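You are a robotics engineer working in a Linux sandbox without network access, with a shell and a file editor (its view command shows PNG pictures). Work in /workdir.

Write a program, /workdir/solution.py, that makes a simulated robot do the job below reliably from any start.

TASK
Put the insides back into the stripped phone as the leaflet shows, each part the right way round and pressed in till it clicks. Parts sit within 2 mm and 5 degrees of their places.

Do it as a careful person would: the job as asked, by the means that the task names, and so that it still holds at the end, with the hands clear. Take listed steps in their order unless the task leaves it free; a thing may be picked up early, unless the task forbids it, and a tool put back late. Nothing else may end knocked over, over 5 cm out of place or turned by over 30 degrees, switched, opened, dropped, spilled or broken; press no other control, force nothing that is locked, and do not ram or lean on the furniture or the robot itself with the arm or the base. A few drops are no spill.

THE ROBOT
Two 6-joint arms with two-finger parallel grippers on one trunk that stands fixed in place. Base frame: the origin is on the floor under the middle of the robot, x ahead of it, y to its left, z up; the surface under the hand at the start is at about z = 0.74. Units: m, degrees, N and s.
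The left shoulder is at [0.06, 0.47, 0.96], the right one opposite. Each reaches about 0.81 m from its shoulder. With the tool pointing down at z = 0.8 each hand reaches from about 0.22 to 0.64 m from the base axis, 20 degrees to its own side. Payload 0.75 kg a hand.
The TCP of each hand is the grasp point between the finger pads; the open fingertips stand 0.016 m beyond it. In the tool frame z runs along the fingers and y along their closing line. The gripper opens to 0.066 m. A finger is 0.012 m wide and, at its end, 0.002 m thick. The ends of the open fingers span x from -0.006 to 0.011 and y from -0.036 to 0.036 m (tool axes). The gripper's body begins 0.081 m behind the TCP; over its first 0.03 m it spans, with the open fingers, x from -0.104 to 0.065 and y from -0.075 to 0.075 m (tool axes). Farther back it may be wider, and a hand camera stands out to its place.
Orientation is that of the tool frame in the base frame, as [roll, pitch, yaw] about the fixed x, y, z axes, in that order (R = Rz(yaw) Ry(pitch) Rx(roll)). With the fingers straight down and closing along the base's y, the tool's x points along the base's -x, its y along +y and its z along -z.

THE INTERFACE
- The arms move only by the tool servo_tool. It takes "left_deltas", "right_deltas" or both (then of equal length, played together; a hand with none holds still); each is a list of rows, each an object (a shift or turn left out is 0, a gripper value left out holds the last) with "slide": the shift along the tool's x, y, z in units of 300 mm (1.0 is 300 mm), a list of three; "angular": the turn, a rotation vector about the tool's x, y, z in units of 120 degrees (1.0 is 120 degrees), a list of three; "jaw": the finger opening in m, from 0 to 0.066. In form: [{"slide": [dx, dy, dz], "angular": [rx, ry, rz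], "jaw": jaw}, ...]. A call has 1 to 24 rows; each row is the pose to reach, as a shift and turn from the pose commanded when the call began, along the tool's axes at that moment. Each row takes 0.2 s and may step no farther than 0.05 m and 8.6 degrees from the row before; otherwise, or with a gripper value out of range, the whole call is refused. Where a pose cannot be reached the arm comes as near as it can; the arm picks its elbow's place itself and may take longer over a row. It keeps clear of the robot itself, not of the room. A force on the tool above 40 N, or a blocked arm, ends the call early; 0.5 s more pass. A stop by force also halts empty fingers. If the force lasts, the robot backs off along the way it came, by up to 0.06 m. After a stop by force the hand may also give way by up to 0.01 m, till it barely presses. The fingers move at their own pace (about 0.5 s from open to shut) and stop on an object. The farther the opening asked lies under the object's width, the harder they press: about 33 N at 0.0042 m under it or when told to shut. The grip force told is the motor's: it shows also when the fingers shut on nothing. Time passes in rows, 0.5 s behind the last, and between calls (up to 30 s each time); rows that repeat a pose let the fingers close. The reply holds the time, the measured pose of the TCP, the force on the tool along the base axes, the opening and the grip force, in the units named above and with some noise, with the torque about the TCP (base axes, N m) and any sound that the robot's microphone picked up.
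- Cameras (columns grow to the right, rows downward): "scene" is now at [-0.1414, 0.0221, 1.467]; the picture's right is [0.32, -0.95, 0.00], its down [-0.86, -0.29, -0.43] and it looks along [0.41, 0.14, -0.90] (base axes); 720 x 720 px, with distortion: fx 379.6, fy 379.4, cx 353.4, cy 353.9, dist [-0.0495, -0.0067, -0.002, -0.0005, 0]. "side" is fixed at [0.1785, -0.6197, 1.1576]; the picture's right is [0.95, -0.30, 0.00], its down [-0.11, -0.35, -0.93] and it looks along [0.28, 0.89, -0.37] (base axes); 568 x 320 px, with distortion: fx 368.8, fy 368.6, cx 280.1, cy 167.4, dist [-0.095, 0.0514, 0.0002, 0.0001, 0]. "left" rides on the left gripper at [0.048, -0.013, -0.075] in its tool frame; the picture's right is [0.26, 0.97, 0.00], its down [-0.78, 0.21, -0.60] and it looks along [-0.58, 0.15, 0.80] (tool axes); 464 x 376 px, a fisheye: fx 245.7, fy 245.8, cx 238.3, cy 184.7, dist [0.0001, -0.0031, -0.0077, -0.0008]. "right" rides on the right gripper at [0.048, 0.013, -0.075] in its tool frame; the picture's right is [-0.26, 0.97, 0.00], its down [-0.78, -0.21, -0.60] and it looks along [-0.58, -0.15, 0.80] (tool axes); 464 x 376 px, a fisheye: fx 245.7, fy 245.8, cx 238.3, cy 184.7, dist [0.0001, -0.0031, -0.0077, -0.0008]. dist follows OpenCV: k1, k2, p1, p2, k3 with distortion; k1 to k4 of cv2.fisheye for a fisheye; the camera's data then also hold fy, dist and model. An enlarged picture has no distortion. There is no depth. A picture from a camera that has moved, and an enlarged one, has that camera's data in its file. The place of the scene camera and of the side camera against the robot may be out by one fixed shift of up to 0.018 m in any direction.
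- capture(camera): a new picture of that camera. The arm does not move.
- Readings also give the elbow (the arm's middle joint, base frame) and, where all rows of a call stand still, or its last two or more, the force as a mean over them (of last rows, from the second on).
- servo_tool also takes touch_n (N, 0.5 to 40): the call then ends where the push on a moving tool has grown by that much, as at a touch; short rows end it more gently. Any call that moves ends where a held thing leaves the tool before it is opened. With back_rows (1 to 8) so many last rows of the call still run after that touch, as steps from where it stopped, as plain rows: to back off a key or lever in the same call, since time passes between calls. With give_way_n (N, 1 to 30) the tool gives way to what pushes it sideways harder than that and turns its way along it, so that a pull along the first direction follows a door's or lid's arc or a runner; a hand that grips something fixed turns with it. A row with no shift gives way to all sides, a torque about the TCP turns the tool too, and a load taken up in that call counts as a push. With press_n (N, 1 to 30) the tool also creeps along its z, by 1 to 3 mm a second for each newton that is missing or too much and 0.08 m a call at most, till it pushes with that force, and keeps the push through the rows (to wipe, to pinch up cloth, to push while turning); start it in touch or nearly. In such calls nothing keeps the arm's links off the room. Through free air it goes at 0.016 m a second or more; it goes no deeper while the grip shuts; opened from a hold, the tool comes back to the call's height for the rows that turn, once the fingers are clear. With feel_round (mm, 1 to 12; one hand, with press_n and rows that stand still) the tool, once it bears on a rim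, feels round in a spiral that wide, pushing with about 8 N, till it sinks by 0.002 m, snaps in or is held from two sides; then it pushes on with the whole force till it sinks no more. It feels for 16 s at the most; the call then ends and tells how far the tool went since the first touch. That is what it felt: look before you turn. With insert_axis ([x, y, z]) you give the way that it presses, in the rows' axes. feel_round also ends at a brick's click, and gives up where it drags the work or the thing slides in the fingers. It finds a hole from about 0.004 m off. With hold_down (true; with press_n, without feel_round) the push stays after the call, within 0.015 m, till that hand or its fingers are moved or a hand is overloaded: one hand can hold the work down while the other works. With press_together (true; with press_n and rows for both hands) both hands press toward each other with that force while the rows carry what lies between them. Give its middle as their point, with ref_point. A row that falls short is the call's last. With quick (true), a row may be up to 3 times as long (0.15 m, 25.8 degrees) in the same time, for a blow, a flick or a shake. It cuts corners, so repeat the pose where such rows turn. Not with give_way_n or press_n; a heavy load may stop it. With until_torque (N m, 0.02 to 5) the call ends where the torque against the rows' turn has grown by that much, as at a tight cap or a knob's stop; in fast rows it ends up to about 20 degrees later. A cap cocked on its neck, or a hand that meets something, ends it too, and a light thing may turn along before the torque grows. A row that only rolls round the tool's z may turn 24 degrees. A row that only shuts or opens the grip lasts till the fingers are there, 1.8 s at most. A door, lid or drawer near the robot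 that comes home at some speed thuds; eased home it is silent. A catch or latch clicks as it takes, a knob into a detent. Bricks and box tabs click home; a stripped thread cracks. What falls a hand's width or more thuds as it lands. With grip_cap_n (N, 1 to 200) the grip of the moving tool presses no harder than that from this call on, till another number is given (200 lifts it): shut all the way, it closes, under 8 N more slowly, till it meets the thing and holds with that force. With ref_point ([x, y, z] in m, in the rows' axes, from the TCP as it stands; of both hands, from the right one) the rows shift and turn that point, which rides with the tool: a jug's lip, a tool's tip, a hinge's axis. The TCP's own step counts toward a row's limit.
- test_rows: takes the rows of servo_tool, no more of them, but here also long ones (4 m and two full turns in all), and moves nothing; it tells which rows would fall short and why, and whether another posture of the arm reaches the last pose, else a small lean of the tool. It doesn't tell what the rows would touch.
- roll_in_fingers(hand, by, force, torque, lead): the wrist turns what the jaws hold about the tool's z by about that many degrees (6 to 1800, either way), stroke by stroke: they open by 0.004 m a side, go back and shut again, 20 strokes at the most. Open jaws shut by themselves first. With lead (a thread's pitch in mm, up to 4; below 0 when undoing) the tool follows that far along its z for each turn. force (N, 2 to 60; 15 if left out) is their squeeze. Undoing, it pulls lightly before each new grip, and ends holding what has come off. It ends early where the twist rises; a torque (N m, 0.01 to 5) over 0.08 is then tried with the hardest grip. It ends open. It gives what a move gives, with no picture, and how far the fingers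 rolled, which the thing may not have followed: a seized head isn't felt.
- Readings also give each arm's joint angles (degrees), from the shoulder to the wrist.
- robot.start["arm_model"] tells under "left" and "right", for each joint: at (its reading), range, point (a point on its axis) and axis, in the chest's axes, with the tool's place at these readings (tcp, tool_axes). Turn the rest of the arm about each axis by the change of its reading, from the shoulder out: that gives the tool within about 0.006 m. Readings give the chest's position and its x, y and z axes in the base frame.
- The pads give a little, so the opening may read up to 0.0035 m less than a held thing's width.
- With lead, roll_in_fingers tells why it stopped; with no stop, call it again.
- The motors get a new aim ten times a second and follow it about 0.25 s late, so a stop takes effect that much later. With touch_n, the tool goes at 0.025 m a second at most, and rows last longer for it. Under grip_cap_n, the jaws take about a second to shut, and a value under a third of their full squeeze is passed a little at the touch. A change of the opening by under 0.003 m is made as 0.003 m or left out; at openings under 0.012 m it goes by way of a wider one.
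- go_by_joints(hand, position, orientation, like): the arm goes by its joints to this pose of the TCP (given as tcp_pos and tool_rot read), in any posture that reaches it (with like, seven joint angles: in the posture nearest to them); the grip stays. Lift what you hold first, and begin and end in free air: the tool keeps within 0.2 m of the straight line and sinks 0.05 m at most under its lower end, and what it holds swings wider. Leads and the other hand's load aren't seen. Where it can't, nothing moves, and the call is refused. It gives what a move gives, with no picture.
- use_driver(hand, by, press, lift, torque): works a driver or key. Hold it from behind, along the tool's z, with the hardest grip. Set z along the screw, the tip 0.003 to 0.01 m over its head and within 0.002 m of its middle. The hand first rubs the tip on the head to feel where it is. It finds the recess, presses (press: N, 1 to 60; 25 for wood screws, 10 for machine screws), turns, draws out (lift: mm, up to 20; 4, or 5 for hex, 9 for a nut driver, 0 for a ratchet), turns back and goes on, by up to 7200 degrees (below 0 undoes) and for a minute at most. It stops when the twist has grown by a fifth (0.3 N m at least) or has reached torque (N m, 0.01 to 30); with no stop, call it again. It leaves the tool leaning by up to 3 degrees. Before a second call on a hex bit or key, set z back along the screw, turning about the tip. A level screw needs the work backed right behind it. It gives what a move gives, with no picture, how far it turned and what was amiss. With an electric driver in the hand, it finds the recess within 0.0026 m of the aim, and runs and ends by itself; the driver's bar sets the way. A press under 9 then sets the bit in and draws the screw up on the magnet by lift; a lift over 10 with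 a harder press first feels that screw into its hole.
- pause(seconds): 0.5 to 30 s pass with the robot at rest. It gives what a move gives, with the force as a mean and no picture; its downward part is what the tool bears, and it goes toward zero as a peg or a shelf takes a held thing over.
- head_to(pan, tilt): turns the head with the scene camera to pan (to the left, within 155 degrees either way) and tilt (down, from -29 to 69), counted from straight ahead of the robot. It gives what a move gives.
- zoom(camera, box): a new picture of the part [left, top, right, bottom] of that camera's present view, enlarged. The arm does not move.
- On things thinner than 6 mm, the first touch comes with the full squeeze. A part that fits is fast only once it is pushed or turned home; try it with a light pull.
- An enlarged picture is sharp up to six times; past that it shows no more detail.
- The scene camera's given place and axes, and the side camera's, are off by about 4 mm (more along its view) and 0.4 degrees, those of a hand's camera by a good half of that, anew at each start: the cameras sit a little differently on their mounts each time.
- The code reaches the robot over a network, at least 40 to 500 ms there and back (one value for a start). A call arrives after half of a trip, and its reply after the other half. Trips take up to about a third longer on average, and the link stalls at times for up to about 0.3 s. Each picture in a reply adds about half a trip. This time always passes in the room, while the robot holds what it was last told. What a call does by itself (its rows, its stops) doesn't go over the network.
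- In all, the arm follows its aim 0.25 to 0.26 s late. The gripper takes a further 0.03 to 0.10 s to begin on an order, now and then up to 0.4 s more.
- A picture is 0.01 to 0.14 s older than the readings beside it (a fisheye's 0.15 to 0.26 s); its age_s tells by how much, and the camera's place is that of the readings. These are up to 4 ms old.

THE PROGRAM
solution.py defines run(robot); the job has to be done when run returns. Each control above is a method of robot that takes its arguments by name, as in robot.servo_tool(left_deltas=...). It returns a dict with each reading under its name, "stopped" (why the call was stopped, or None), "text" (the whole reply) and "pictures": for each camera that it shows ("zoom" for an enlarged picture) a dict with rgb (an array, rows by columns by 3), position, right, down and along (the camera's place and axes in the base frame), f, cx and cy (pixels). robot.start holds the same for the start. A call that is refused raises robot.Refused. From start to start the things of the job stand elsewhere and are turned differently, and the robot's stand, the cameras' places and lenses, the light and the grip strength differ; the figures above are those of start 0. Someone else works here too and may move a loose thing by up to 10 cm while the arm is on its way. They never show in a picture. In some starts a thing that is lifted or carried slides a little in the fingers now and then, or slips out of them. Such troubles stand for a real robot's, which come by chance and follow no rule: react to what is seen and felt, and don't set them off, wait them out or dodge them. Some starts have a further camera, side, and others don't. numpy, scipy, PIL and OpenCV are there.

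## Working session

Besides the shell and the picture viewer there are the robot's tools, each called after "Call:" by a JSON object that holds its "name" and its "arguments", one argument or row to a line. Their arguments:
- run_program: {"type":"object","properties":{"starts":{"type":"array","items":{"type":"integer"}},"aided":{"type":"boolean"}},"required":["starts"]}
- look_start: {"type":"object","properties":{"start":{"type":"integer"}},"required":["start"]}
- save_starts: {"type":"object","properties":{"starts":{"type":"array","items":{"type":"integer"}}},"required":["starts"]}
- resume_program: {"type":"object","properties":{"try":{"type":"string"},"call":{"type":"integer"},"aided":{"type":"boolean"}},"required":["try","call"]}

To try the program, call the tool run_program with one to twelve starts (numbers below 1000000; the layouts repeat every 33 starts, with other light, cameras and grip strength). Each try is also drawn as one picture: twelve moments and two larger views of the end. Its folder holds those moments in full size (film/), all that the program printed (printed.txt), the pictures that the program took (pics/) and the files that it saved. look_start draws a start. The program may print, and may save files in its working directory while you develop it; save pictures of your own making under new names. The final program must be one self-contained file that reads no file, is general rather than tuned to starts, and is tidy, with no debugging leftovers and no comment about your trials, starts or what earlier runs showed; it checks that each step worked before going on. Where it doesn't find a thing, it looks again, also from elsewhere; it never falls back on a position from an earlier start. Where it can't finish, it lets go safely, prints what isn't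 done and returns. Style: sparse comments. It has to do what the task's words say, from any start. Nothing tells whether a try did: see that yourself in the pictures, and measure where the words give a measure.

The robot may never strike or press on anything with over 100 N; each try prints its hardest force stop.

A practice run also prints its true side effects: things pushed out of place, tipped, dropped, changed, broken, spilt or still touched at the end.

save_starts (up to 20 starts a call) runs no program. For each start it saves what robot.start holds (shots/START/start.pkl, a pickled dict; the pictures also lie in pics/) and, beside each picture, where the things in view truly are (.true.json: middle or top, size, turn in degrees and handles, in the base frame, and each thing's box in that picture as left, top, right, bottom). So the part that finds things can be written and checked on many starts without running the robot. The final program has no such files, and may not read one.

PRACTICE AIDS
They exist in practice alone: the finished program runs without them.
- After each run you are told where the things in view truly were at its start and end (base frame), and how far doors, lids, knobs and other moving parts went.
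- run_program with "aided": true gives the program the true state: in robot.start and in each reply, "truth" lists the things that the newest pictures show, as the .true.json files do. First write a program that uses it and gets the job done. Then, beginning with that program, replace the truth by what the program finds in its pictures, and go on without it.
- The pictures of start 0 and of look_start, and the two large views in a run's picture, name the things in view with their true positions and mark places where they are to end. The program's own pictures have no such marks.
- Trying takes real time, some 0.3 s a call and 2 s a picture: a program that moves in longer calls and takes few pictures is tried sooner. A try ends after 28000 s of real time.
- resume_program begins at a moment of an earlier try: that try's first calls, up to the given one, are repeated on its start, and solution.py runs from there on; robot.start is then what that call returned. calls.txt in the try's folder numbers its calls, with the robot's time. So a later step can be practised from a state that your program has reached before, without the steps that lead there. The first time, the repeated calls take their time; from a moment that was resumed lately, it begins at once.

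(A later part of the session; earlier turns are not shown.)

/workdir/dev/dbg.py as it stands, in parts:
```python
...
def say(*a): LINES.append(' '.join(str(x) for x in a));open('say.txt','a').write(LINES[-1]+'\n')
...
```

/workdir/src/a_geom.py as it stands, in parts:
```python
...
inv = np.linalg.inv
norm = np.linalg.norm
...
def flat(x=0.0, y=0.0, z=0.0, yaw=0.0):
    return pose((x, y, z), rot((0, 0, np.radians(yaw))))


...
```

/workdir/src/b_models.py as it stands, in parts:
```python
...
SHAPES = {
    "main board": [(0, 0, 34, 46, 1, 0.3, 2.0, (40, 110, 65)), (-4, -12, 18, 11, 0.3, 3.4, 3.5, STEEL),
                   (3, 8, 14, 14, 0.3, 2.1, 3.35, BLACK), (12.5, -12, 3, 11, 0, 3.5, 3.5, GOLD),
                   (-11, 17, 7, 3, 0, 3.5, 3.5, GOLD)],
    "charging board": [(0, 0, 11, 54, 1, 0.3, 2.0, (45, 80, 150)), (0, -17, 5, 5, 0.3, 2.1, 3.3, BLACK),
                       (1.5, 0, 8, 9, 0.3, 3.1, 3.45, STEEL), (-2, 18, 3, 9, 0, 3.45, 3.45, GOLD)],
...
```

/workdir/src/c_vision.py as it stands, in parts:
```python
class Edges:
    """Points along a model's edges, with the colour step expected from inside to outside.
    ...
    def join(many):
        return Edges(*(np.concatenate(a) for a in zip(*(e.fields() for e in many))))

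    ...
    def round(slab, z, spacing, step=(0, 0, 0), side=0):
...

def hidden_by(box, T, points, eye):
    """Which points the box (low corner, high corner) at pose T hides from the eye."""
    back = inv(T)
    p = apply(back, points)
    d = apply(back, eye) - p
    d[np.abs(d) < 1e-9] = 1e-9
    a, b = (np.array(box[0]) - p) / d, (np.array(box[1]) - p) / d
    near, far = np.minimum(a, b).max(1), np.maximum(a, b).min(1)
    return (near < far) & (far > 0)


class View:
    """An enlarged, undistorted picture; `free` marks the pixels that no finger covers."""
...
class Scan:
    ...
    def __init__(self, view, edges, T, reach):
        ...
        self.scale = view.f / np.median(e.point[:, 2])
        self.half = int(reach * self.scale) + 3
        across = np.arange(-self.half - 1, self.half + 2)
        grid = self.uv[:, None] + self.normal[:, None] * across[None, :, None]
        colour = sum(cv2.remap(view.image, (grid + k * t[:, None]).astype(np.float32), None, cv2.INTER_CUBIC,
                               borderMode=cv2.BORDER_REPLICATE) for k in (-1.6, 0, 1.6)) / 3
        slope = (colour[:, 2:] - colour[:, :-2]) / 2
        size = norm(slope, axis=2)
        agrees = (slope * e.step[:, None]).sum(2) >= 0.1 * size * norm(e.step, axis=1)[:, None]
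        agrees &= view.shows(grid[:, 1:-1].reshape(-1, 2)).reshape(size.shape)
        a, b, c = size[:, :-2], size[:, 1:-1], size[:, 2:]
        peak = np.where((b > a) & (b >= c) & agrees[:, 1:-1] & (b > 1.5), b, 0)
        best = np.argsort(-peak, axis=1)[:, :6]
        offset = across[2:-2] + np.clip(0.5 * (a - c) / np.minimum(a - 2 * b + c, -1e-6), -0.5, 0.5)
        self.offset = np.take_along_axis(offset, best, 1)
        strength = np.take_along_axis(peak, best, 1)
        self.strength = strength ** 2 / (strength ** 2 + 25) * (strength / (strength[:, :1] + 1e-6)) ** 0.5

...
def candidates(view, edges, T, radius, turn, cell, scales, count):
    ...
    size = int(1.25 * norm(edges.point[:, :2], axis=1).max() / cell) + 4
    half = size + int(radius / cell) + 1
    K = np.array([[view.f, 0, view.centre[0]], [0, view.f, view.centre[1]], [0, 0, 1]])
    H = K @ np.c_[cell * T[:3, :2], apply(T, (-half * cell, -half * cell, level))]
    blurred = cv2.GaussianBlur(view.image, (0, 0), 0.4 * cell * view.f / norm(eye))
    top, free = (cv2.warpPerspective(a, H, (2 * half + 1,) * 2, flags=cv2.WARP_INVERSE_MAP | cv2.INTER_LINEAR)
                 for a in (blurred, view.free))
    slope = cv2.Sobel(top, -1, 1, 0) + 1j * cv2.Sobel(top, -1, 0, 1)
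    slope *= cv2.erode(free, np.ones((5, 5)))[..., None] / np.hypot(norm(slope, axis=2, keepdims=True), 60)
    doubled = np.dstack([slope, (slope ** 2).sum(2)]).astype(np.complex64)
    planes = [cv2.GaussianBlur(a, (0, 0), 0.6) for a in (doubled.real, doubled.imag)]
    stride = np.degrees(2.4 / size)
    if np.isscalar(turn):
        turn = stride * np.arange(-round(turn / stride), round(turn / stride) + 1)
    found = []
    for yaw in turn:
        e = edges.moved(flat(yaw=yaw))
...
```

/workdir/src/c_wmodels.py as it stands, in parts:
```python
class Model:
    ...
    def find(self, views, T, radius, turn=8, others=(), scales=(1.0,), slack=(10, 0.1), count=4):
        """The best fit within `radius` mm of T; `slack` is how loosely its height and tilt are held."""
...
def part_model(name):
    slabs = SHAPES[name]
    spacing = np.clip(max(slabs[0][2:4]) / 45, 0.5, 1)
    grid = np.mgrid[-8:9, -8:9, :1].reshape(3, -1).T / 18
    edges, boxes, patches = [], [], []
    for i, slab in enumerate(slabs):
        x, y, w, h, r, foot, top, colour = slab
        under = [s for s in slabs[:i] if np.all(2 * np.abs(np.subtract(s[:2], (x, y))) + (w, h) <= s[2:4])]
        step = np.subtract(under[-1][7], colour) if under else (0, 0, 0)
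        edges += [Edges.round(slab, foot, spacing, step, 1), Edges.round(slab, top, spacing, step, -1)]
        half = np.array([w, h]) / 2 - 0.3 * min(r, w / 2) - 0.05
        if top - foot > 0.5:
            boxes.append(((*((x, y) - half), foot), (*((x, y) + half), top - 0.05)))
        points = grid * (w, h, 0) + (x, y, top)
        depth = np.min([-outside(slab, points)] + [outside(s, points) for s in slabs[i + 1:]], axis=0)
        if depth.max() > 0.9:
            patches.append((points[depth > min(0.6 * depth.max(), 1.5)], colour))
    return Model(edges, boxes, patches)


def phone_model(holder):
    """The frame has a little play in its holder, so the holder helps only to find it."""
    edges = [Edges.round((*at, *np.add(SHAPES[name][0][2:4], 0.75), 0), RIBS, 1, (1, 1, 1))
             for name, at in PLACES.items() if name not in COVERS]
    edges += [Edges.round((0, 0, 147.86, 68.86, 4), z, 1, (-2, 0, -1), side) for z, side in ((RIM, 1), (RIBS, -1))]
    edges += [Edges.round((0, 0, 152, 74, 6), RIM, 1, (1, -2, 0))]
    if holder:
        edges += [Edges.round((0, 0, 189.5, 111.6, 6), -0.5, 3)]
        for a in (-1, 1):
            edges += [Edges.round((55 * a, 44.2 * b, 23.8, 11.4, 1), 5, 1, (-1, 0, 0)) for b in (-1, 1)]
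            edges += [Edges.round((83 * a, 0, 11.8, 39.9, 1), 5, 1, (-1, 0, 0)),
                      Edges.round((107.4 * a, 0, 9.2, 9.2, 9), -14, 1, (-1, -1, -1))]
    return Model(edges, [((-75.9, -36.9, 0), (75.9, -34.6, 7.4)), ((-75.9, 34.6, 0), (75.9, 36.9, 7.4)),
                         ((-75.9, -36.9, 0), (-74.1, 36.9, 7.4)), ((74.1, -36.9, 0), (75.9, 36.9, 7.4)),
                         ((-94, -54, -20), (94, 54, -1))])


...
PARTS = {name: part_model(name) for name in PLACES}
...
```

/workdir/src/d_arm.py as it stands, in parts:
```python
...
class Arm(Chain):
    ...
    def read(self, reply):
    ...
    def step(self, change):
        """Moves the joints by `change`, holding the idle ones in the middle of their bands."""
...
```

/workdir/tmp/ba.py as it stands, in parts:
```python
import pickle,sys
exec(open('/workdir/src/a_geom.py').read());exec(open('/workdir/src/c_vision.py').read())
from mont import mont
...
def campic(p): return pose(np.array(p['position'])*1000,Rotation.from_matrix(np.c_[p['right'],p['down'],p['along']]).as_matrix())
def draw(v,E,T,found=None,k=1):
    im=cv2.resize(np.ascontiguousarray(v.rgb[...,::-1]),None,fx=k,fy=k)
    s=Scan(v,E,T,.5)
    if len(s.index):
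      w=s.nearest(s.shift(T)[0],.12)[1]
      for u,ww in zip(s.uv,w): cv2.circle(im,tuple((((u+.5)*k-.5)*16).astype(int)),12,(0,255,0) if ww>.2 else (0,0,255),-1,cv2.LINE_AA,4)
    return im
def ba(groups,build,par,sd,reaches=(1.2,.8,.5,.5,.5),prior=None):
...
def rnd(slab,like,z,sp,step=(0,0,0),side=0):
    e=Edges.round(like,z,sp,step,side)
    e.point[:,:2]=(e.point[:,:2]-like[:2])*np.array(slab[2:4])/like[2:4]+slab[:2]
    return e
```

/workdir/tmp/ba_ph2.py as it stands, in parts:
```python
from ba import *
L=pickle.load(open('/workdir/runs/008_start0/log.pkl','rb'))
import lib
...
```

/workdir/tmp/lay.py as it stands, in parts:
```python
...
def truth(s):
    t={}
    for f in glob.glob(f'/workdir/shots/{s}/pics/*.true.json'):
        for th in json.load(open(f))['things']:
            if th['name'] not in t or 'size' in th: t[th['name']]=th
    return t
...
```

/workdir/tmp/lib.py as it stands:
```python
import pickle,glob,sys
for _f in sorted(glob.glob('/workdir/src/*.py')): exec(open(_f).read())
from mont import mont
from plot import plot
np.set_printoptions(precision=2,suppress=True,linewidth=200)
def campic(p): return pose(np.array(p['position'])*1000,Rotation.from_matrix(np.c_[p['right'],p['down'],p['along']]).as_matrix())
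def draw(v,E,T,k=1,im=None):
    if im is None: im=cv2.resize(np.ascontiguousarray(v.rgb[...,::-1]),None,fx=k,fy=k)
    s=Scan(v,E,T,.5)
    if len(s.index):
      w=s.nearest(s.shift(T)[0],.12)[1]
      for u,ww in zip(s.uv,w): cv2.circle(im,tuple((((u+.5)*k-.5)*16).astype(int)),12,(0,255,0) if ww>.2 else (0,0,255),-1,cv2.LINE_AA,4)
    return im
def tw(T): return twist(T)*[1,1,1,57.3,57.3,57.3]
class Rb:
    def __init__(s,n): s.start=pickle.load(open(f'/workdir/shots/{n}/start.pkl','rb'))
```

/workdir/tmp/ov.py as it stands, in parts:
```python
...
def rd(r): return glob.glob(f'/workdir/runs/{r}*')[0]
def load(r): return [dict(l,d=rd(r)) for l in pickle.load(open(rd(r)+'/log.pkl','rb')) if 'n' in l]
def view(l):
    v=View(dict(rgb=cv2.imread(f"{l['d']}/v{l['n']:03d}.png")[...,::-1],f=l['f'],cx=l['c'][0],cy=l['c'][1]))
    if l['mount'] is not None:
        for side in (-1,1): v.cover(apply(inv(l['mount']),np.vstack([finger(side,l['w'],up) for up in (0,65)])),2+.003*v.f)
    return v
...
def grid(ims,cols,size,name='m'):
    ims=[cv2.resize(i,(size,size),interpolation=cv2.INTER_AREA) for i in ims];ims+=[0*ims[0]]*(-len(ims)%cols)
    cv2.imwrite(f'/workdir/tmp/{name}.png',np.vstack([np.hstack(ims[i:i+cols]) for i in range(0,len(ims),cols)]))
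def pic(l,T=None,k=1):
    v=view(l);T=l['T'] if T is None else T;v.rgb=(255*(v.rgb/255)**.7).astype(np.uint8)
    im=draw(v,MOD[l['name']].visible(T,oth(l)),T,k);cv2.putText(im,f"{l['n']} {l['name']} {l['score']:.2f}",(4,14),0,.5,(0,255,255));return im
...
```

Call:
{"name": "run_program", "arguments": {
  "starts": [0,3,4],
  "aided": true
}}

```text
start 0: the program crashed; ended at 596 s after 796 calls; force stops 1, the hardest at 40 N; side effects: none; picture: runs/026_start0/film.png
truly, at the start (base frame, m): main board middle [0.423, 0.318, 0.755], turned -85.0 degrees; charging board middle [0.404, -0.053, 0.755], turned -86.0 degrees; earpiece middle [0.415, 0.403, 0.755], turned -85.0 degrees; front camera middle [0.418, 0.368, 0.756], turned -85.0 degrees; main camera middle [0.344, 0.302, 0.757], turned -85.0 degrees; wide camera middle [0.336, 0.391, 0.756], turned -85.0 degrees; zoom camera middle [0.34, 0.346, 0.756], turned 5.0 degrees; loudspeaker middle [0.324, -0.061, 0.755], turned -86.0 degrees; vibration motor middle [0.327, -0.106, 0.755], turned 4.0 degrees; phone battery middle [0.409, -0.127, 0.755], turned -86.0 degrees; board shield middle [0.502, 0.325, 0.754], turned -85.0 degrees; speaker cover middle [0.33, -0.15, 0.754], turned -86.0 degrees; charging coil middle [0.496, 0.395, 0.754], turned -85.0 degrees; stripped phone frame middle [0.44, 0.13, 0.764], turned -86.0 degrees; short parts rest middle [0.372, -0.103, 0.747], turned -86.0 degrees; long parts rest middle [0.419, 0.354, 0.747], turned -85.0 degrees
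truly, at the end (base frame, m): main board middle [0.426, 0.174, 0.765], turned -86.0 degrees; charging board middle [0.444, 0.063, 0.765], turned -86.0 degrees; earpiece middle [0.435, 0.199, 0.766], turned -85.0 degrees; front camera middle [0.412, 0.197, 0.766], turned -85.0 degrees; main camera middle [0.459, 0.197, 0.767], turned -86.0 degrees; wide camera middle [0.46, 0.181, 0.767], turned -85.0 degrees; zoom camera middle [0.461, 0.166, 0.767], turned -86.0 degrees; loudspeaker middle [0.324, -0.061, 0.755], turned -86.0 degrees; vibration motor middle [0.29, 0.12, 0.742], turned -84.0 degrees; phone battery middle [0.409, -0.127, 0.755], turned -86.0 degrees; board shield middle [0.502, 0.325, 0.754], turned -85.0 degrees; speaker cover middle [0.33, -0.15, 0.754], turned -86.0 degrees; charging coil middle [0.496, 0.395, 0.754], turned -85.0 degrees; stripped phone frame middle [0.439, 0.13, 0.764], turned -86.0 degrees; short parts rest middle [0.372, -0.103, 0.747], turned -86.0 degrees; yellow lead middle [0.354, -0.453, 0.742]
[607] [188] 472.5290832519531 28.758038123 [' True', ' True', ' True', ' True', ' True', ' True', ' True']
Traceback (most recent call last):
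  File "solution.py", line 1126, in run
    try: J.fit(n)
         ~~~~~^^^
  File "solution.py", line 1050, in fit
    self.put(name, move, self.pick(name, move))
                         ~~~~~~~~~^^^^^^^^^^^^
  File "solution.py", line 1087, in g
    r=f(self,*a,**k)
  File "solution.py", line 978, in pick
    hand.settle(W @ move.T, NEAR)
    ~~~~~~~~~~~^^^^^^^^^^^^^^^^^^
  File "solution.py", line 1087, in g
    r=f(self,*a,**k)
  File "solution.py", line 639, in settle
    self.nudge(T, np.array(within), point)
    ~~~~~~~~~~^^^^^^^^^^^^^^^^^^^^^^^^^^^^
  File "solution.py", line 574, in nudge
    self.step(best)
    ~~~~~~~~~^^^^^^
  File "solution.py", line 548, in step
    self.command(aim, change)
    ~~~~~~~~~~~~^^^^^^^^^^^^^
  File "solution.py", line 1087, in g
    r=f(self,*a,**k)
  File "solution.py", line 527, in command
    self.read(self.robot.go_by_joints(
              ~~~~~~~~~~~~~~~~~~~~~~~^
Refused: it found no way there; nothing moved

start 3: the program ran to its end; ended at 516 s after 665 calls; force stops 0; side effects: none; picture: runs/026_start3/film.png
truly, at the start (base frame, m): main board middle [0.504, 0.271, 0.752], turned -88.0 degrees; charging board middle [0.467, -0.069, 0.752], turned -87.0 degrees; earpiece middle [0.501, 0.357, 0.752], turned -88.0 degrees; main camera middle [0.424, 0.26, 0.753], turned -88.0 degrees; wide camera middle [0.421, 0.35, 0.753], turned -88.0 degrees; zoom camera middle [0.423, 0.305, 0.753], turned 2.0 degrees; loudspeaker middle [0.387, -0.077, 0.752], turned -87.0 degrees; vibration motor middle [0.39, -0.121, 0.752], turned 3.0 degrees; phone battery middle [0.471, -0.143, 0.752], turned -87.0 degrees; board shield middle [0.584, 0.274, 0.751], turned -88.0 degrees; speaker cover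 middle [0.392, -0.165, 0.751], turned -87.0 degrees; charging coil middle [0.582, 0.344, 0.751], turned -88.0 degrees; short parts rest middle [0.435, -0.119, 0.743], turned -87.0 degrees; stripped phone frame middle [0.511, 0.1, 0.761], turned -89.0 degrees; long parts rest middle [0.503, 0.307, 0.743], turned -88.0 degrees; green lead middle [0.385, -0.33, 0.739]
truly, at the end (base frame, m): main board middle [0.5, 0.146, 0.762], turned -89.0 degrees; charging board middle [0.51, 0.034, 0.762], turned -89.0 degrees; earpiece middle [0.51, 0.169, 0.762], turned -89.0 degrees; main camera middle [0.536, 0.166, 0.766], turned -92.0 degrees; wide camera middle [0.421, 0.35, 0.753], turned -88.0 degrees; zoom camera middle [0.423, 0.305, 0.753], turned 2.0 degrees; loudspeaker middle [0.387, -0.077, 0.752], turned -87.0 degrees; vibration motor middle [0.39, -0.121, 0.752], turned 3.0 degrees; phone battery middle [0.471, -0.143, 0.752], turned -87.0 degrees; board shield middle [0.584, 0.274, 0.751], turned -88.0 degrees; speaker cover middle [0.392, -0.165, 0.751], turned -87.0 degrees; charging coil middle [0.582, 0.344, 0.751], turned -88.0 degrees; stripped phone frame middle [0.51, 0.101, 0.761], turned -89.0 degrees; long parts rest middle [0.503, 0.307, 0.743], turned -88.0 degrees; yellow lead middle [0.386, -0.476, 0.739]; leaflet middle [0.787, -0.006, 0.868], turned -95.0 degrees
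SETBACK main camera it isn't where it was
[523] [142] 421.20289278030396 24.637786442 [' True', ' True', ' True', ' True']

start 4: the program ran to its end; ended at 580 s after 530 calls; force stops 0; side effects: ph cam wide is still touched; picture: runs/026_start4/film.png
truly, at the start (base frame, m): main board middle [0.355, 0.287, 0.754], turned -83.0 degrees; charging board middle [0.41, -0.051, 0.754], turned -83.0 degrees; earpiece middle [0.344, 0.372, 0.755], turned -83.0 degrees; front camera middle [0.349, 0.336, 0.755], turned -83.0 degrees; main camera middle [0.277, 0.267, 0.756], turned -83.0 degrees; wide camera middle [0.265, 0.357, 0.756], turned -83.0 degrees; zoom camera middle [0.271, 0.312, 0.756], turned 7.0 degrees; loudspeaker middle [0.331, -0.063, 0.754], turned -83.0 degrees; vibration motor middle [0.336, -0.108, 0.754], turned 7.0 degrees; phone battery middle [0.418, -0.124, 0.755], turned -83.0 degrees; board shield middle [0.434, 0.297, 0.753], turned -83.0 degrees; speaker cover middle [0.341, -0.151, 0.753], turned -83.0 degrees; charging coil middle [0.425, 0.366, 0.753], turned -83.0 degrees; stripped phone frame middle [0.383, 0.117, 0.763], turned -85.0 degrees; short parts rest middle [0.38, -0.102, 0.746], turned -83.0 degrees; long parts rest middle [0.35, 0.322, 0.746], turned -83.0 degrees
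truly, at the end (base frame, m): main board middle [0.37, 0.161, 0.764], turned -85.0 degrees; charging board middle [0.389, 0.05, 0.764], turned -85.0 degrees; earpiece middle [0.378, 0.185, 0.765], turned -86.0 degrees; front camera middle [0.355, 0.183, 0.765], turned -85.0 degrees; main camera middle [0.402, 0.184, 0.766], turned -85.0 degrees; wide camera middle [0.403, 0.169, 0.775], turned -85.0 degrees; zoom camera middle [0.271, 0.312, 0.756], turned 7.0 degrees; loudspeaker middle [0.331, -0.063, 0.754], turned -83.0 degrees; vibration motor middle [0.336, -0.108, 0.754], turned 7.0 degrees; phone battery middle [0.418, -0.124, 0.755], turned -83.0 degrees; board shield middle [0.434, 0.297, 0.753], turned -83.0 degrees; speaker cover middle [0.341, -0.151, 0.753], turned -83.0 degrees; charging coil middle [0.425, 0.366, 0.753], turned -83.0 degrees; stripped phone frame middle [0.383, 0.117, 0.763], turned -85.0 degrees; long parts rest middle [0.35, 0.322, 0.746], turned -83.0 degrees; leaflet middle [0.661, 0.147, 0.87], turned -77.0 degrees
SETBACK wide camera it isn't where it was
[399] [131] 428.48108410835266 23.114479408 [' True', ' True', ' True', ' True', ' True']
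```

```bash
cd /workdir && cat > sy.sh <<'E'
#!/bin/sh
# sy.sh RUN N : last N lines of say.txt
grep -v ' h ' /workdir/runs/$1/say.txt | sed 's/  */ /g;s/\[ /[/g;s/ \]/]/g' | tail -n $2 | cut -c1-140
E
chmod +x sy.sh; ./sy.sh 026_start0 22; echo; ./sy.sh 026_start3 22; echo; ./sy.sh 026_start4 10; tail -3 runs/026_start0/calls.txt | cut -c1-300
```

```text
 !! call 556 t 543.0 ['heard: snap'] None
 F [1.1 0.7 10.4] at [0.16 0.78 -0.9]
 F [-0.4 0.7 2.8] at [0.02 0.56 -0.79]
 == click True
 v177 l frame r2 s0.86 [0.14 0.04 0.04 -0.04 -0.06 0.02]
 v179 l zoom c r3 s0.74 [-0.03 0.01 -0. -0.02 -0.02 -0.04]
## PICK vibration motor l yaw90 lean15 off0 h0.3 gap10 cost0.1 to [0. -150. -19.] t 550.2 real 444
 v180 l short r35 s0.91 [1.32 1.72 1.2 1.16 -0.46 -0.19]
 v181 l vibrat r12 s0.79 [-0.04 0.32 0.35 0.06 -0.04 0.52]
 v182 l vibrat r3 s0.85 [-0.21 -0.11 0.32 0.05 -0.05 -0.13]
 v183 l vibrat r2 s0.82 [-0.04 -0.05 -0.31 0.06 -0.06 0.02]
 grip 12.2 12.2
 held [0.36 -0.23 -0.27 0.64 0.55 -0.17]
 v184 l phone r35 s0.48 [-2.92 2.4 -11.3 0.49 -0.32 -0.89]
 v185 l short r35 s0.93 [0.06 -3. 2.48 -1.25 -0.34 -0.45]
 !! call 590 t 578.8 [] stopped (left hand): the held thing left the tool; the commanded pose is now the measured one
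 feel [0.6 -151.16 -18.84]
 == released [-52.03 -168.07 -23.71 0. 0. 0.24]
## PICK vibration motor l yaw-90 lean10 off0 h1.0 gap10 cost0.0 to [53. 19. 5.9] t 586.9 real 467
 v186 l phone r35 s0.83 [-3.36 7.19 -6.04 0.19 -1. -0.73]
 v187 l vibrat r12 s0.88 [-0.71 -2.7 0.12 0.01 -0.01 2.49]
 v188 l vibrat r3 s0.63 [2.28 -1.86 -1.65 0.06 0.05 -0.28]

 held [0.29 0.19 0.53 -0.09 -0.27 0.13]
 v123 l phone r35 s0.81 [-2.09 2.81 -4. 0.1 -0.04 0.05]
 v124 l main c r2 s0.55 [0.02 -0.11 0. 0.03 0.08 -0.08]
 v125 l frame r2 s0.85 [0.05 0.24 0.49 -0.04 0.22 -0.09]
 settle 15 [0.15 -0.33 0.06 0.13 0.55 -0.05]
 v127 l main c r2 s0.56 [0. 0. 0. 0.03 0. -0.]
 v128 l frame r2 s0.85 [-0.05 -0.23 -0.01 -0.02 -0.02 0.07]
 settle 23 [0.02 0.03 0.18 0.48 0.64 0.]
 v130 l main c r2 s0.55 [0. 0. 0. 0.03 -0.03 -0.01]
 v131 l frame r2 s0.84 [0.02 -0.26 0.22 -0.02 -0.03 0.18]
 settle 25 [-0.19 -0.43 -0.21 0.39 0.59 0.09]
 v133 l main c r2 s0.54 [0.01 0. 0. 0.02 -0.02 -0.03]
 v134 l frame r2 s0.84 [-0.02 -0.32 -0.14 -0.01 0.05 0.1]
 settle 25 [-2.44 0.91 -1.13 0.82 1.12 -0.01]
 v136 l main c r2 s0.55 [0.04 0.11 -0. -0. 0.04 -0.03]
 v137 l frame r2 s0.86 [0.02 0.03 0.15 -0.01 -0.02 0.02]
 == released [1.05 2.66 4.34 0. 0. -0.06]
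 PRESS
 v139 l phone r35 s0.80 [-0.04 -0.33 -0.57 0.76 -0.17 -0.12]
 v140 l frame r2 s0.82 [-0.07 0.34 0.48 -0.78 0.18 0.04]
 v142 l main c r3 s0.16 [-0.38 -0.82 0. -0.05 0.03 -2.3]
SETBACK main camera it isn't where it was

## PICK wide camera l yaw0 lean10 off0 h2.1 gap10 cost0.0 to [-49. 24.5 5.9] t 539.0 real 405
 v126 l long r35 s0.91 [0.11 0.81 1.93 -0.55 -0.27 -0.69]
 v127 l wide c r12 s0.60 [-0.14 0.68 0.62 0.07 -0.01 -0.05]
 v128 l wide c r3 s0.52 [0.99 -0.5 -0.83 0.13 -0.03 -0.03]
 v129 l wide c r2 s0.52 [0.42 -0.28 -0.23 -0.01 -0.04 -0.18]
 grip 17.0 13.1
 held [0.11 0.09 -0.17 -0.26 0.54 -0.25]
 v130 l phone r35 s0.82 [-0.13 -0.78 -2.56 0.49 0.02 0.81]
 v131 l wide c r2 s0.31 [-0.58 -0.27 0. -0.02 0.01 10.94]
SETBACK wide camera it isn't where it was
793 595.1 s go_by_joints
794 596.1 s pause
795 596.2 s zoom
```

```bash
cd /workdir/tmp && cat > ov2.py <<'E'
from ov import *
ims=[]
for a in sys.argv[1:]:
    r,ns=a.split(':');L={l['n']:l for l in load(r)};ims+=[pic(L[int(n)]) for n in ns.split(',')]
grid(ims,min(3,len(ims)),420)
E
python3 ov2.py 026_start0:188 026_start3:135,138,142 026_start4:129,131
```

```text
(no output)
```

View /workdir/tmp/m.png

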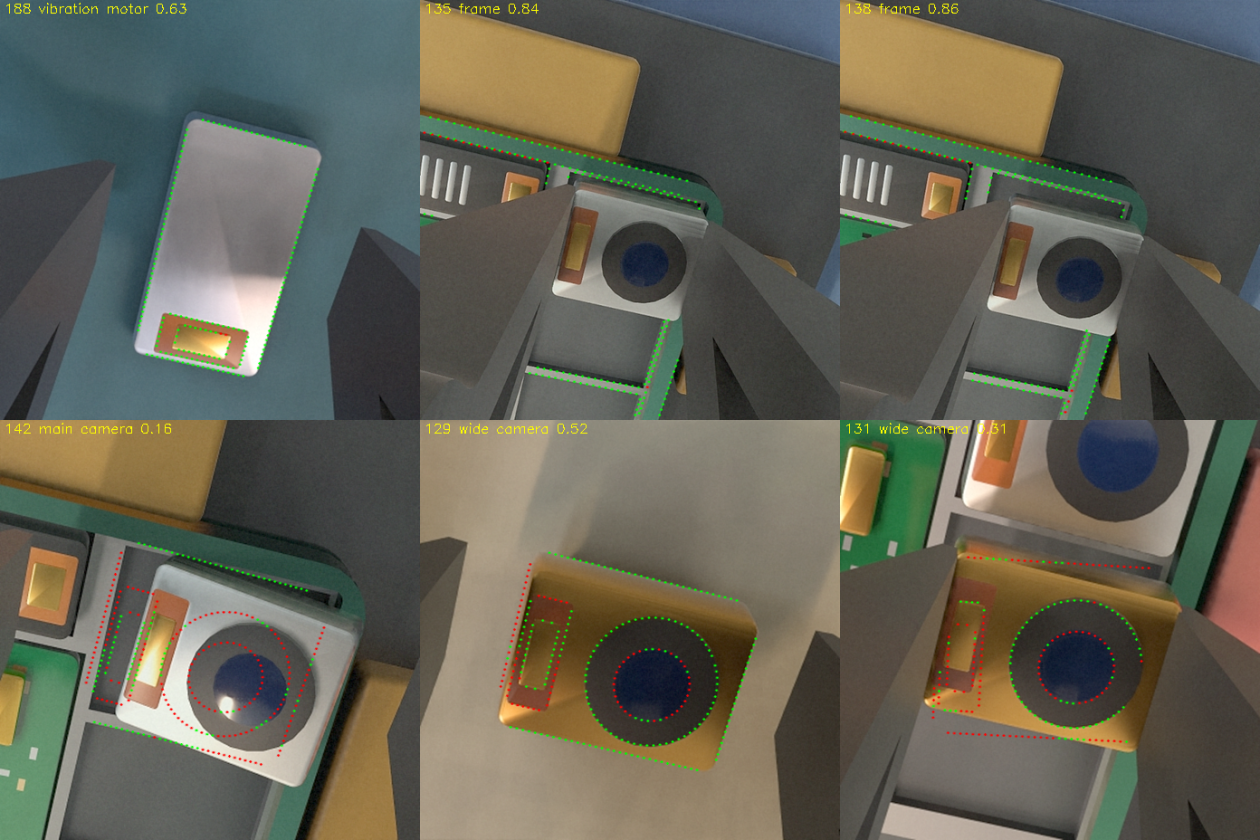

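```bash
cd /workdir && python3 - <<'E'
s=open('src/c_vision.py').read()
s=s.replace('''        agrees = (slope * e.step[:, None]).sum(2) >= 0.1 * size * norm(e.step, axis=1)[:, None]
''','''        change = tint(slope / (colour[:, 1:-1] + 25))
        agrees = (change * e.step[:, None]).sum(2) >= 0.1 * norm(change, axis=2) * norm(e.step, axis=1)[:, None]
''')
s=s.replace('''def hidden_by(''','''def tint(change):
    """A relative change of colour, with its brightness, which gloss and shade upset, counting less."""
    return change - 0.7 * change.mean(-1, keepdims=True)


def hidden_by(''')
s=s.replace('''    slope *= cv2.erode(free, np.ones((5, 5)))[..., None] / np.hypot(norm(slope, axis=2, keepdims=True), 60)''','''    slope = tint(slope / (top + 25))
    slope *= cv2.erode(free, np.ones((5, 5)))[..., None] / np.hypot(norm(slope, axis=2, keepdims=True), 0.25)''')
open('src/c_vision.py','w').write(s)
s=open('src/c_wmodels.py').read()
s=s.replace("step = np.subtract(under[-1][7], colour) if under else (0, 0, 0)","step = tint(np.log(np.add(under[-1][7], 25) / np.add(colour, 25))) if under else (0, 0, 0)")
s=s.replace('''        if top - foot > 0.5:
''','''        if top - foot > 0.5:
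            edges.append(Edges.round(slab, top, spacing, side=1))
''')
s=s.replace("(-2, 0, -1), side)","(-2, 1, 0), side)").replace("RIM, 1, (1, -2, 0))]","RIM, 1, (1, -1.3, 0))]").replace("5, 1, (-1, 0, 0))","5, 1, (-1, 0, 0.3))")
open('src/c_wmodels.py','w').write(s)
E
cd tmp; cat > ba_p2.py <<'E'
from ov import *
import ba as BA
from lay import truth
BA.Scan=Scan
L8=pickle.load(open('/workdir/runs/008_start0/log.pkl','rb'))
RUNS=[d.split('/')[-1] for d in sorted(glob.glob('/workdir/runs/0*')) if d.split('/')[-1]>='025' and glob.glob(d+'/log.pkl')]
LL=[l for r in RUNS for l in load(r)]
def data(n):
    G=[];tn='phone battery' if n=='battery' else n;t=truth(0)[tn]
    for l in L8:
        if l['tag'].startswith(tn+'|'):
            v=View(l['pic']);f=PARTS[n].find([v],inv(campic(l['pic']))@flat(*np.array(t['centre'][:2])*1000,753,t['yaw']),20,scales=(.88,.94,1,1.06,1.12),slack=(10,3))
            if f.quality>.6: G.append([[v],f.T])
    G+=[[[view(l)],l['T']] for l in LL if l['name']==n and l['eye']!='head' and l['score']>.45 and l['U'][2,3]<-3]
    return G
def run(n):
    G=data(n);S=SHAPES[n];K='xywhrft'
    par={f'{i}{K[k]}':s[k] for i,s in enumerate(S) for k in (0,1,2,3,5,6)};sd={k:.3 for k in par}
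    for k in 'xywh': sd['0'+k]=1e-3
    par['brow']=0
    def build(p,l):
        E,B=[],[]
        for i,s in enumerate(S):
            g=lambda p:[p[f'{i}{k}'] for k in ('xyww' if s[4]>=s[2]/2 else 'xywh')]+[s[4]*(2 if s[4]>=s[2]/2 else 1)]
            under=[u for u in S[:i] if np.all(2*np.abs(np.subtract(u[:2],s[:2]))+s[2:4]<=u[2:4])]
            st=tint(np.log(np.add(under[-1][7],25)/np.add(s[7],25))) if under else (0,0,0);sp=np.clip(max(S[0][2:4])/45,.5,1)
            E+=[BA.rnd(g(p),g(l),p[f'{i}f'],sp,st,1),BA.rnd(g(p),g(l),p[f'{i}t'],sp,st,-1)]
            if s[6]-s[5]>.5: E.append(BA.rnd(g(p),g(l),p[f'{i}t']+p['brow']*(i==0),sp,(0,0,0),1))
        return Edges.join(E),[((a[0]+.2,a[1]+.2,a[2]),(b[0]-.2,b[1]-.2,b[2]-.3)) for a,b in PARTS[n].boxes]
    T0=[g[1] for g in G]
    p,s=BA.ba(G,build,par,sd,(.8,.5,.5,.5))
    print(n,len(G),'brow %.2f'%p['brow'],'dz %.2f'%np.mean([(inv(a)@g[1])[2,3] for a,g in zip(T0,G)]))
    for i in range(min(len(S),5)): print('   ',np.array([p[f'{i}{k}']-par[f'{i}{k}'] for k in 'xywhft']))
    E=build(p,p)[0];return [draw(g[0][0],E,g[1]) for g in (G[0],G[-1])]
ims=[]
for n in sys.argv[1:]: ims+=run(n)
grid(ims,4,360)
E
python3 ba_p2.py "wide camera" "main camera" "zoom camera" "front camera" earpiece "vibration motor"
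```

```text
rms mm 0.0685389802225575 4509
wide camera 13 brow 1.80 dz -0.70
    [ 0.    0.    0.   -0.   -0.97 -0.33]
    [-0.05  0.01  0.28  0.    0.32 -0.32]
    [-0.06  0.03  0.08  0.    0.21 -0.01]
    [-0.09 -0.05 -0.02  0.12  0.1   0.21]
    [-0.16 -0.06  0.13  0.12  0.62  0.16]
rms mm 0.06258540608106256 6044
main camera 16 brow 0.73 dz -0.77
    [ 0.    0.    0.   -0.   -1.41 -0.39]
    [-0.05 -0.02  0.21  0.    0.38 -0.33]
    [-0.06 -0.01  0.04  0.    0.28  0.  ]
    [-0.09 -0.06 -0.    0.08  0.35  0.22]
    [-0.15 -0.09  0.12  0.11  0.71  0.19]
rms mm 0.07967930392454696 2379
zoom camera 7 brow 0.24 dz -2.52
    [-0.    0.    0.   -0.   -0.86  0.34]
    [ 0.1  -0.14  0.37  0.    0.47 -0.16]
    [ 0.11 -0.18  0.17  0.    0.28  0.16]
    [ 0.11 -0.29  0.05  0.12  0.08 -0.07]
    [ 0.09 -0.29  0.16  0.1  -0.   -0.25]
rms mm 0.053660577320555236 3955
front camera 16 brow 1.47 dz 0.96
    [ 0.   -0.   -0.    0.    0.42 -0.84]
    [ 0.02  0.02  0.15  0.    0.2  -0.5 ]
    [ 0.03  0.04  0.02  0.    0.17 -0.14]
    [-0.04  0.06 -0.1   0.07  0.29 -0.06]
    [-0.07  0.04  0.02  0.09  0.43  0.04]
rms mm 0.042247478044728524 5441
earpiece 16 brow 0.05 dz 0.24
    [-0.   -0.    0.   -0.    0.19  0.09]
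    [ 0.07  0.08 -0.12 -0.03 -0.05  0.09]
    [ 0.06  0.02 -0.06  0.02  0.11  0.07]
    [ 0.09  0.13 -0.02 -0.04 -0.09 -0.04]
    [ 0.09  0.12 -0.01 -0.03 -0.05 -0.05]
rms mm 0.09159648464469955 2076
vibration motor 9 brow 0.50 dz 0.41
    [ 0.    0.    0.   -0.   -0.26 -0.1 ]
    [-0.07 -0.11 -0.14  0.    0.14  0.11]
    [-0.09 -0.12  0.05  0.06  0.17 -0.07]
```

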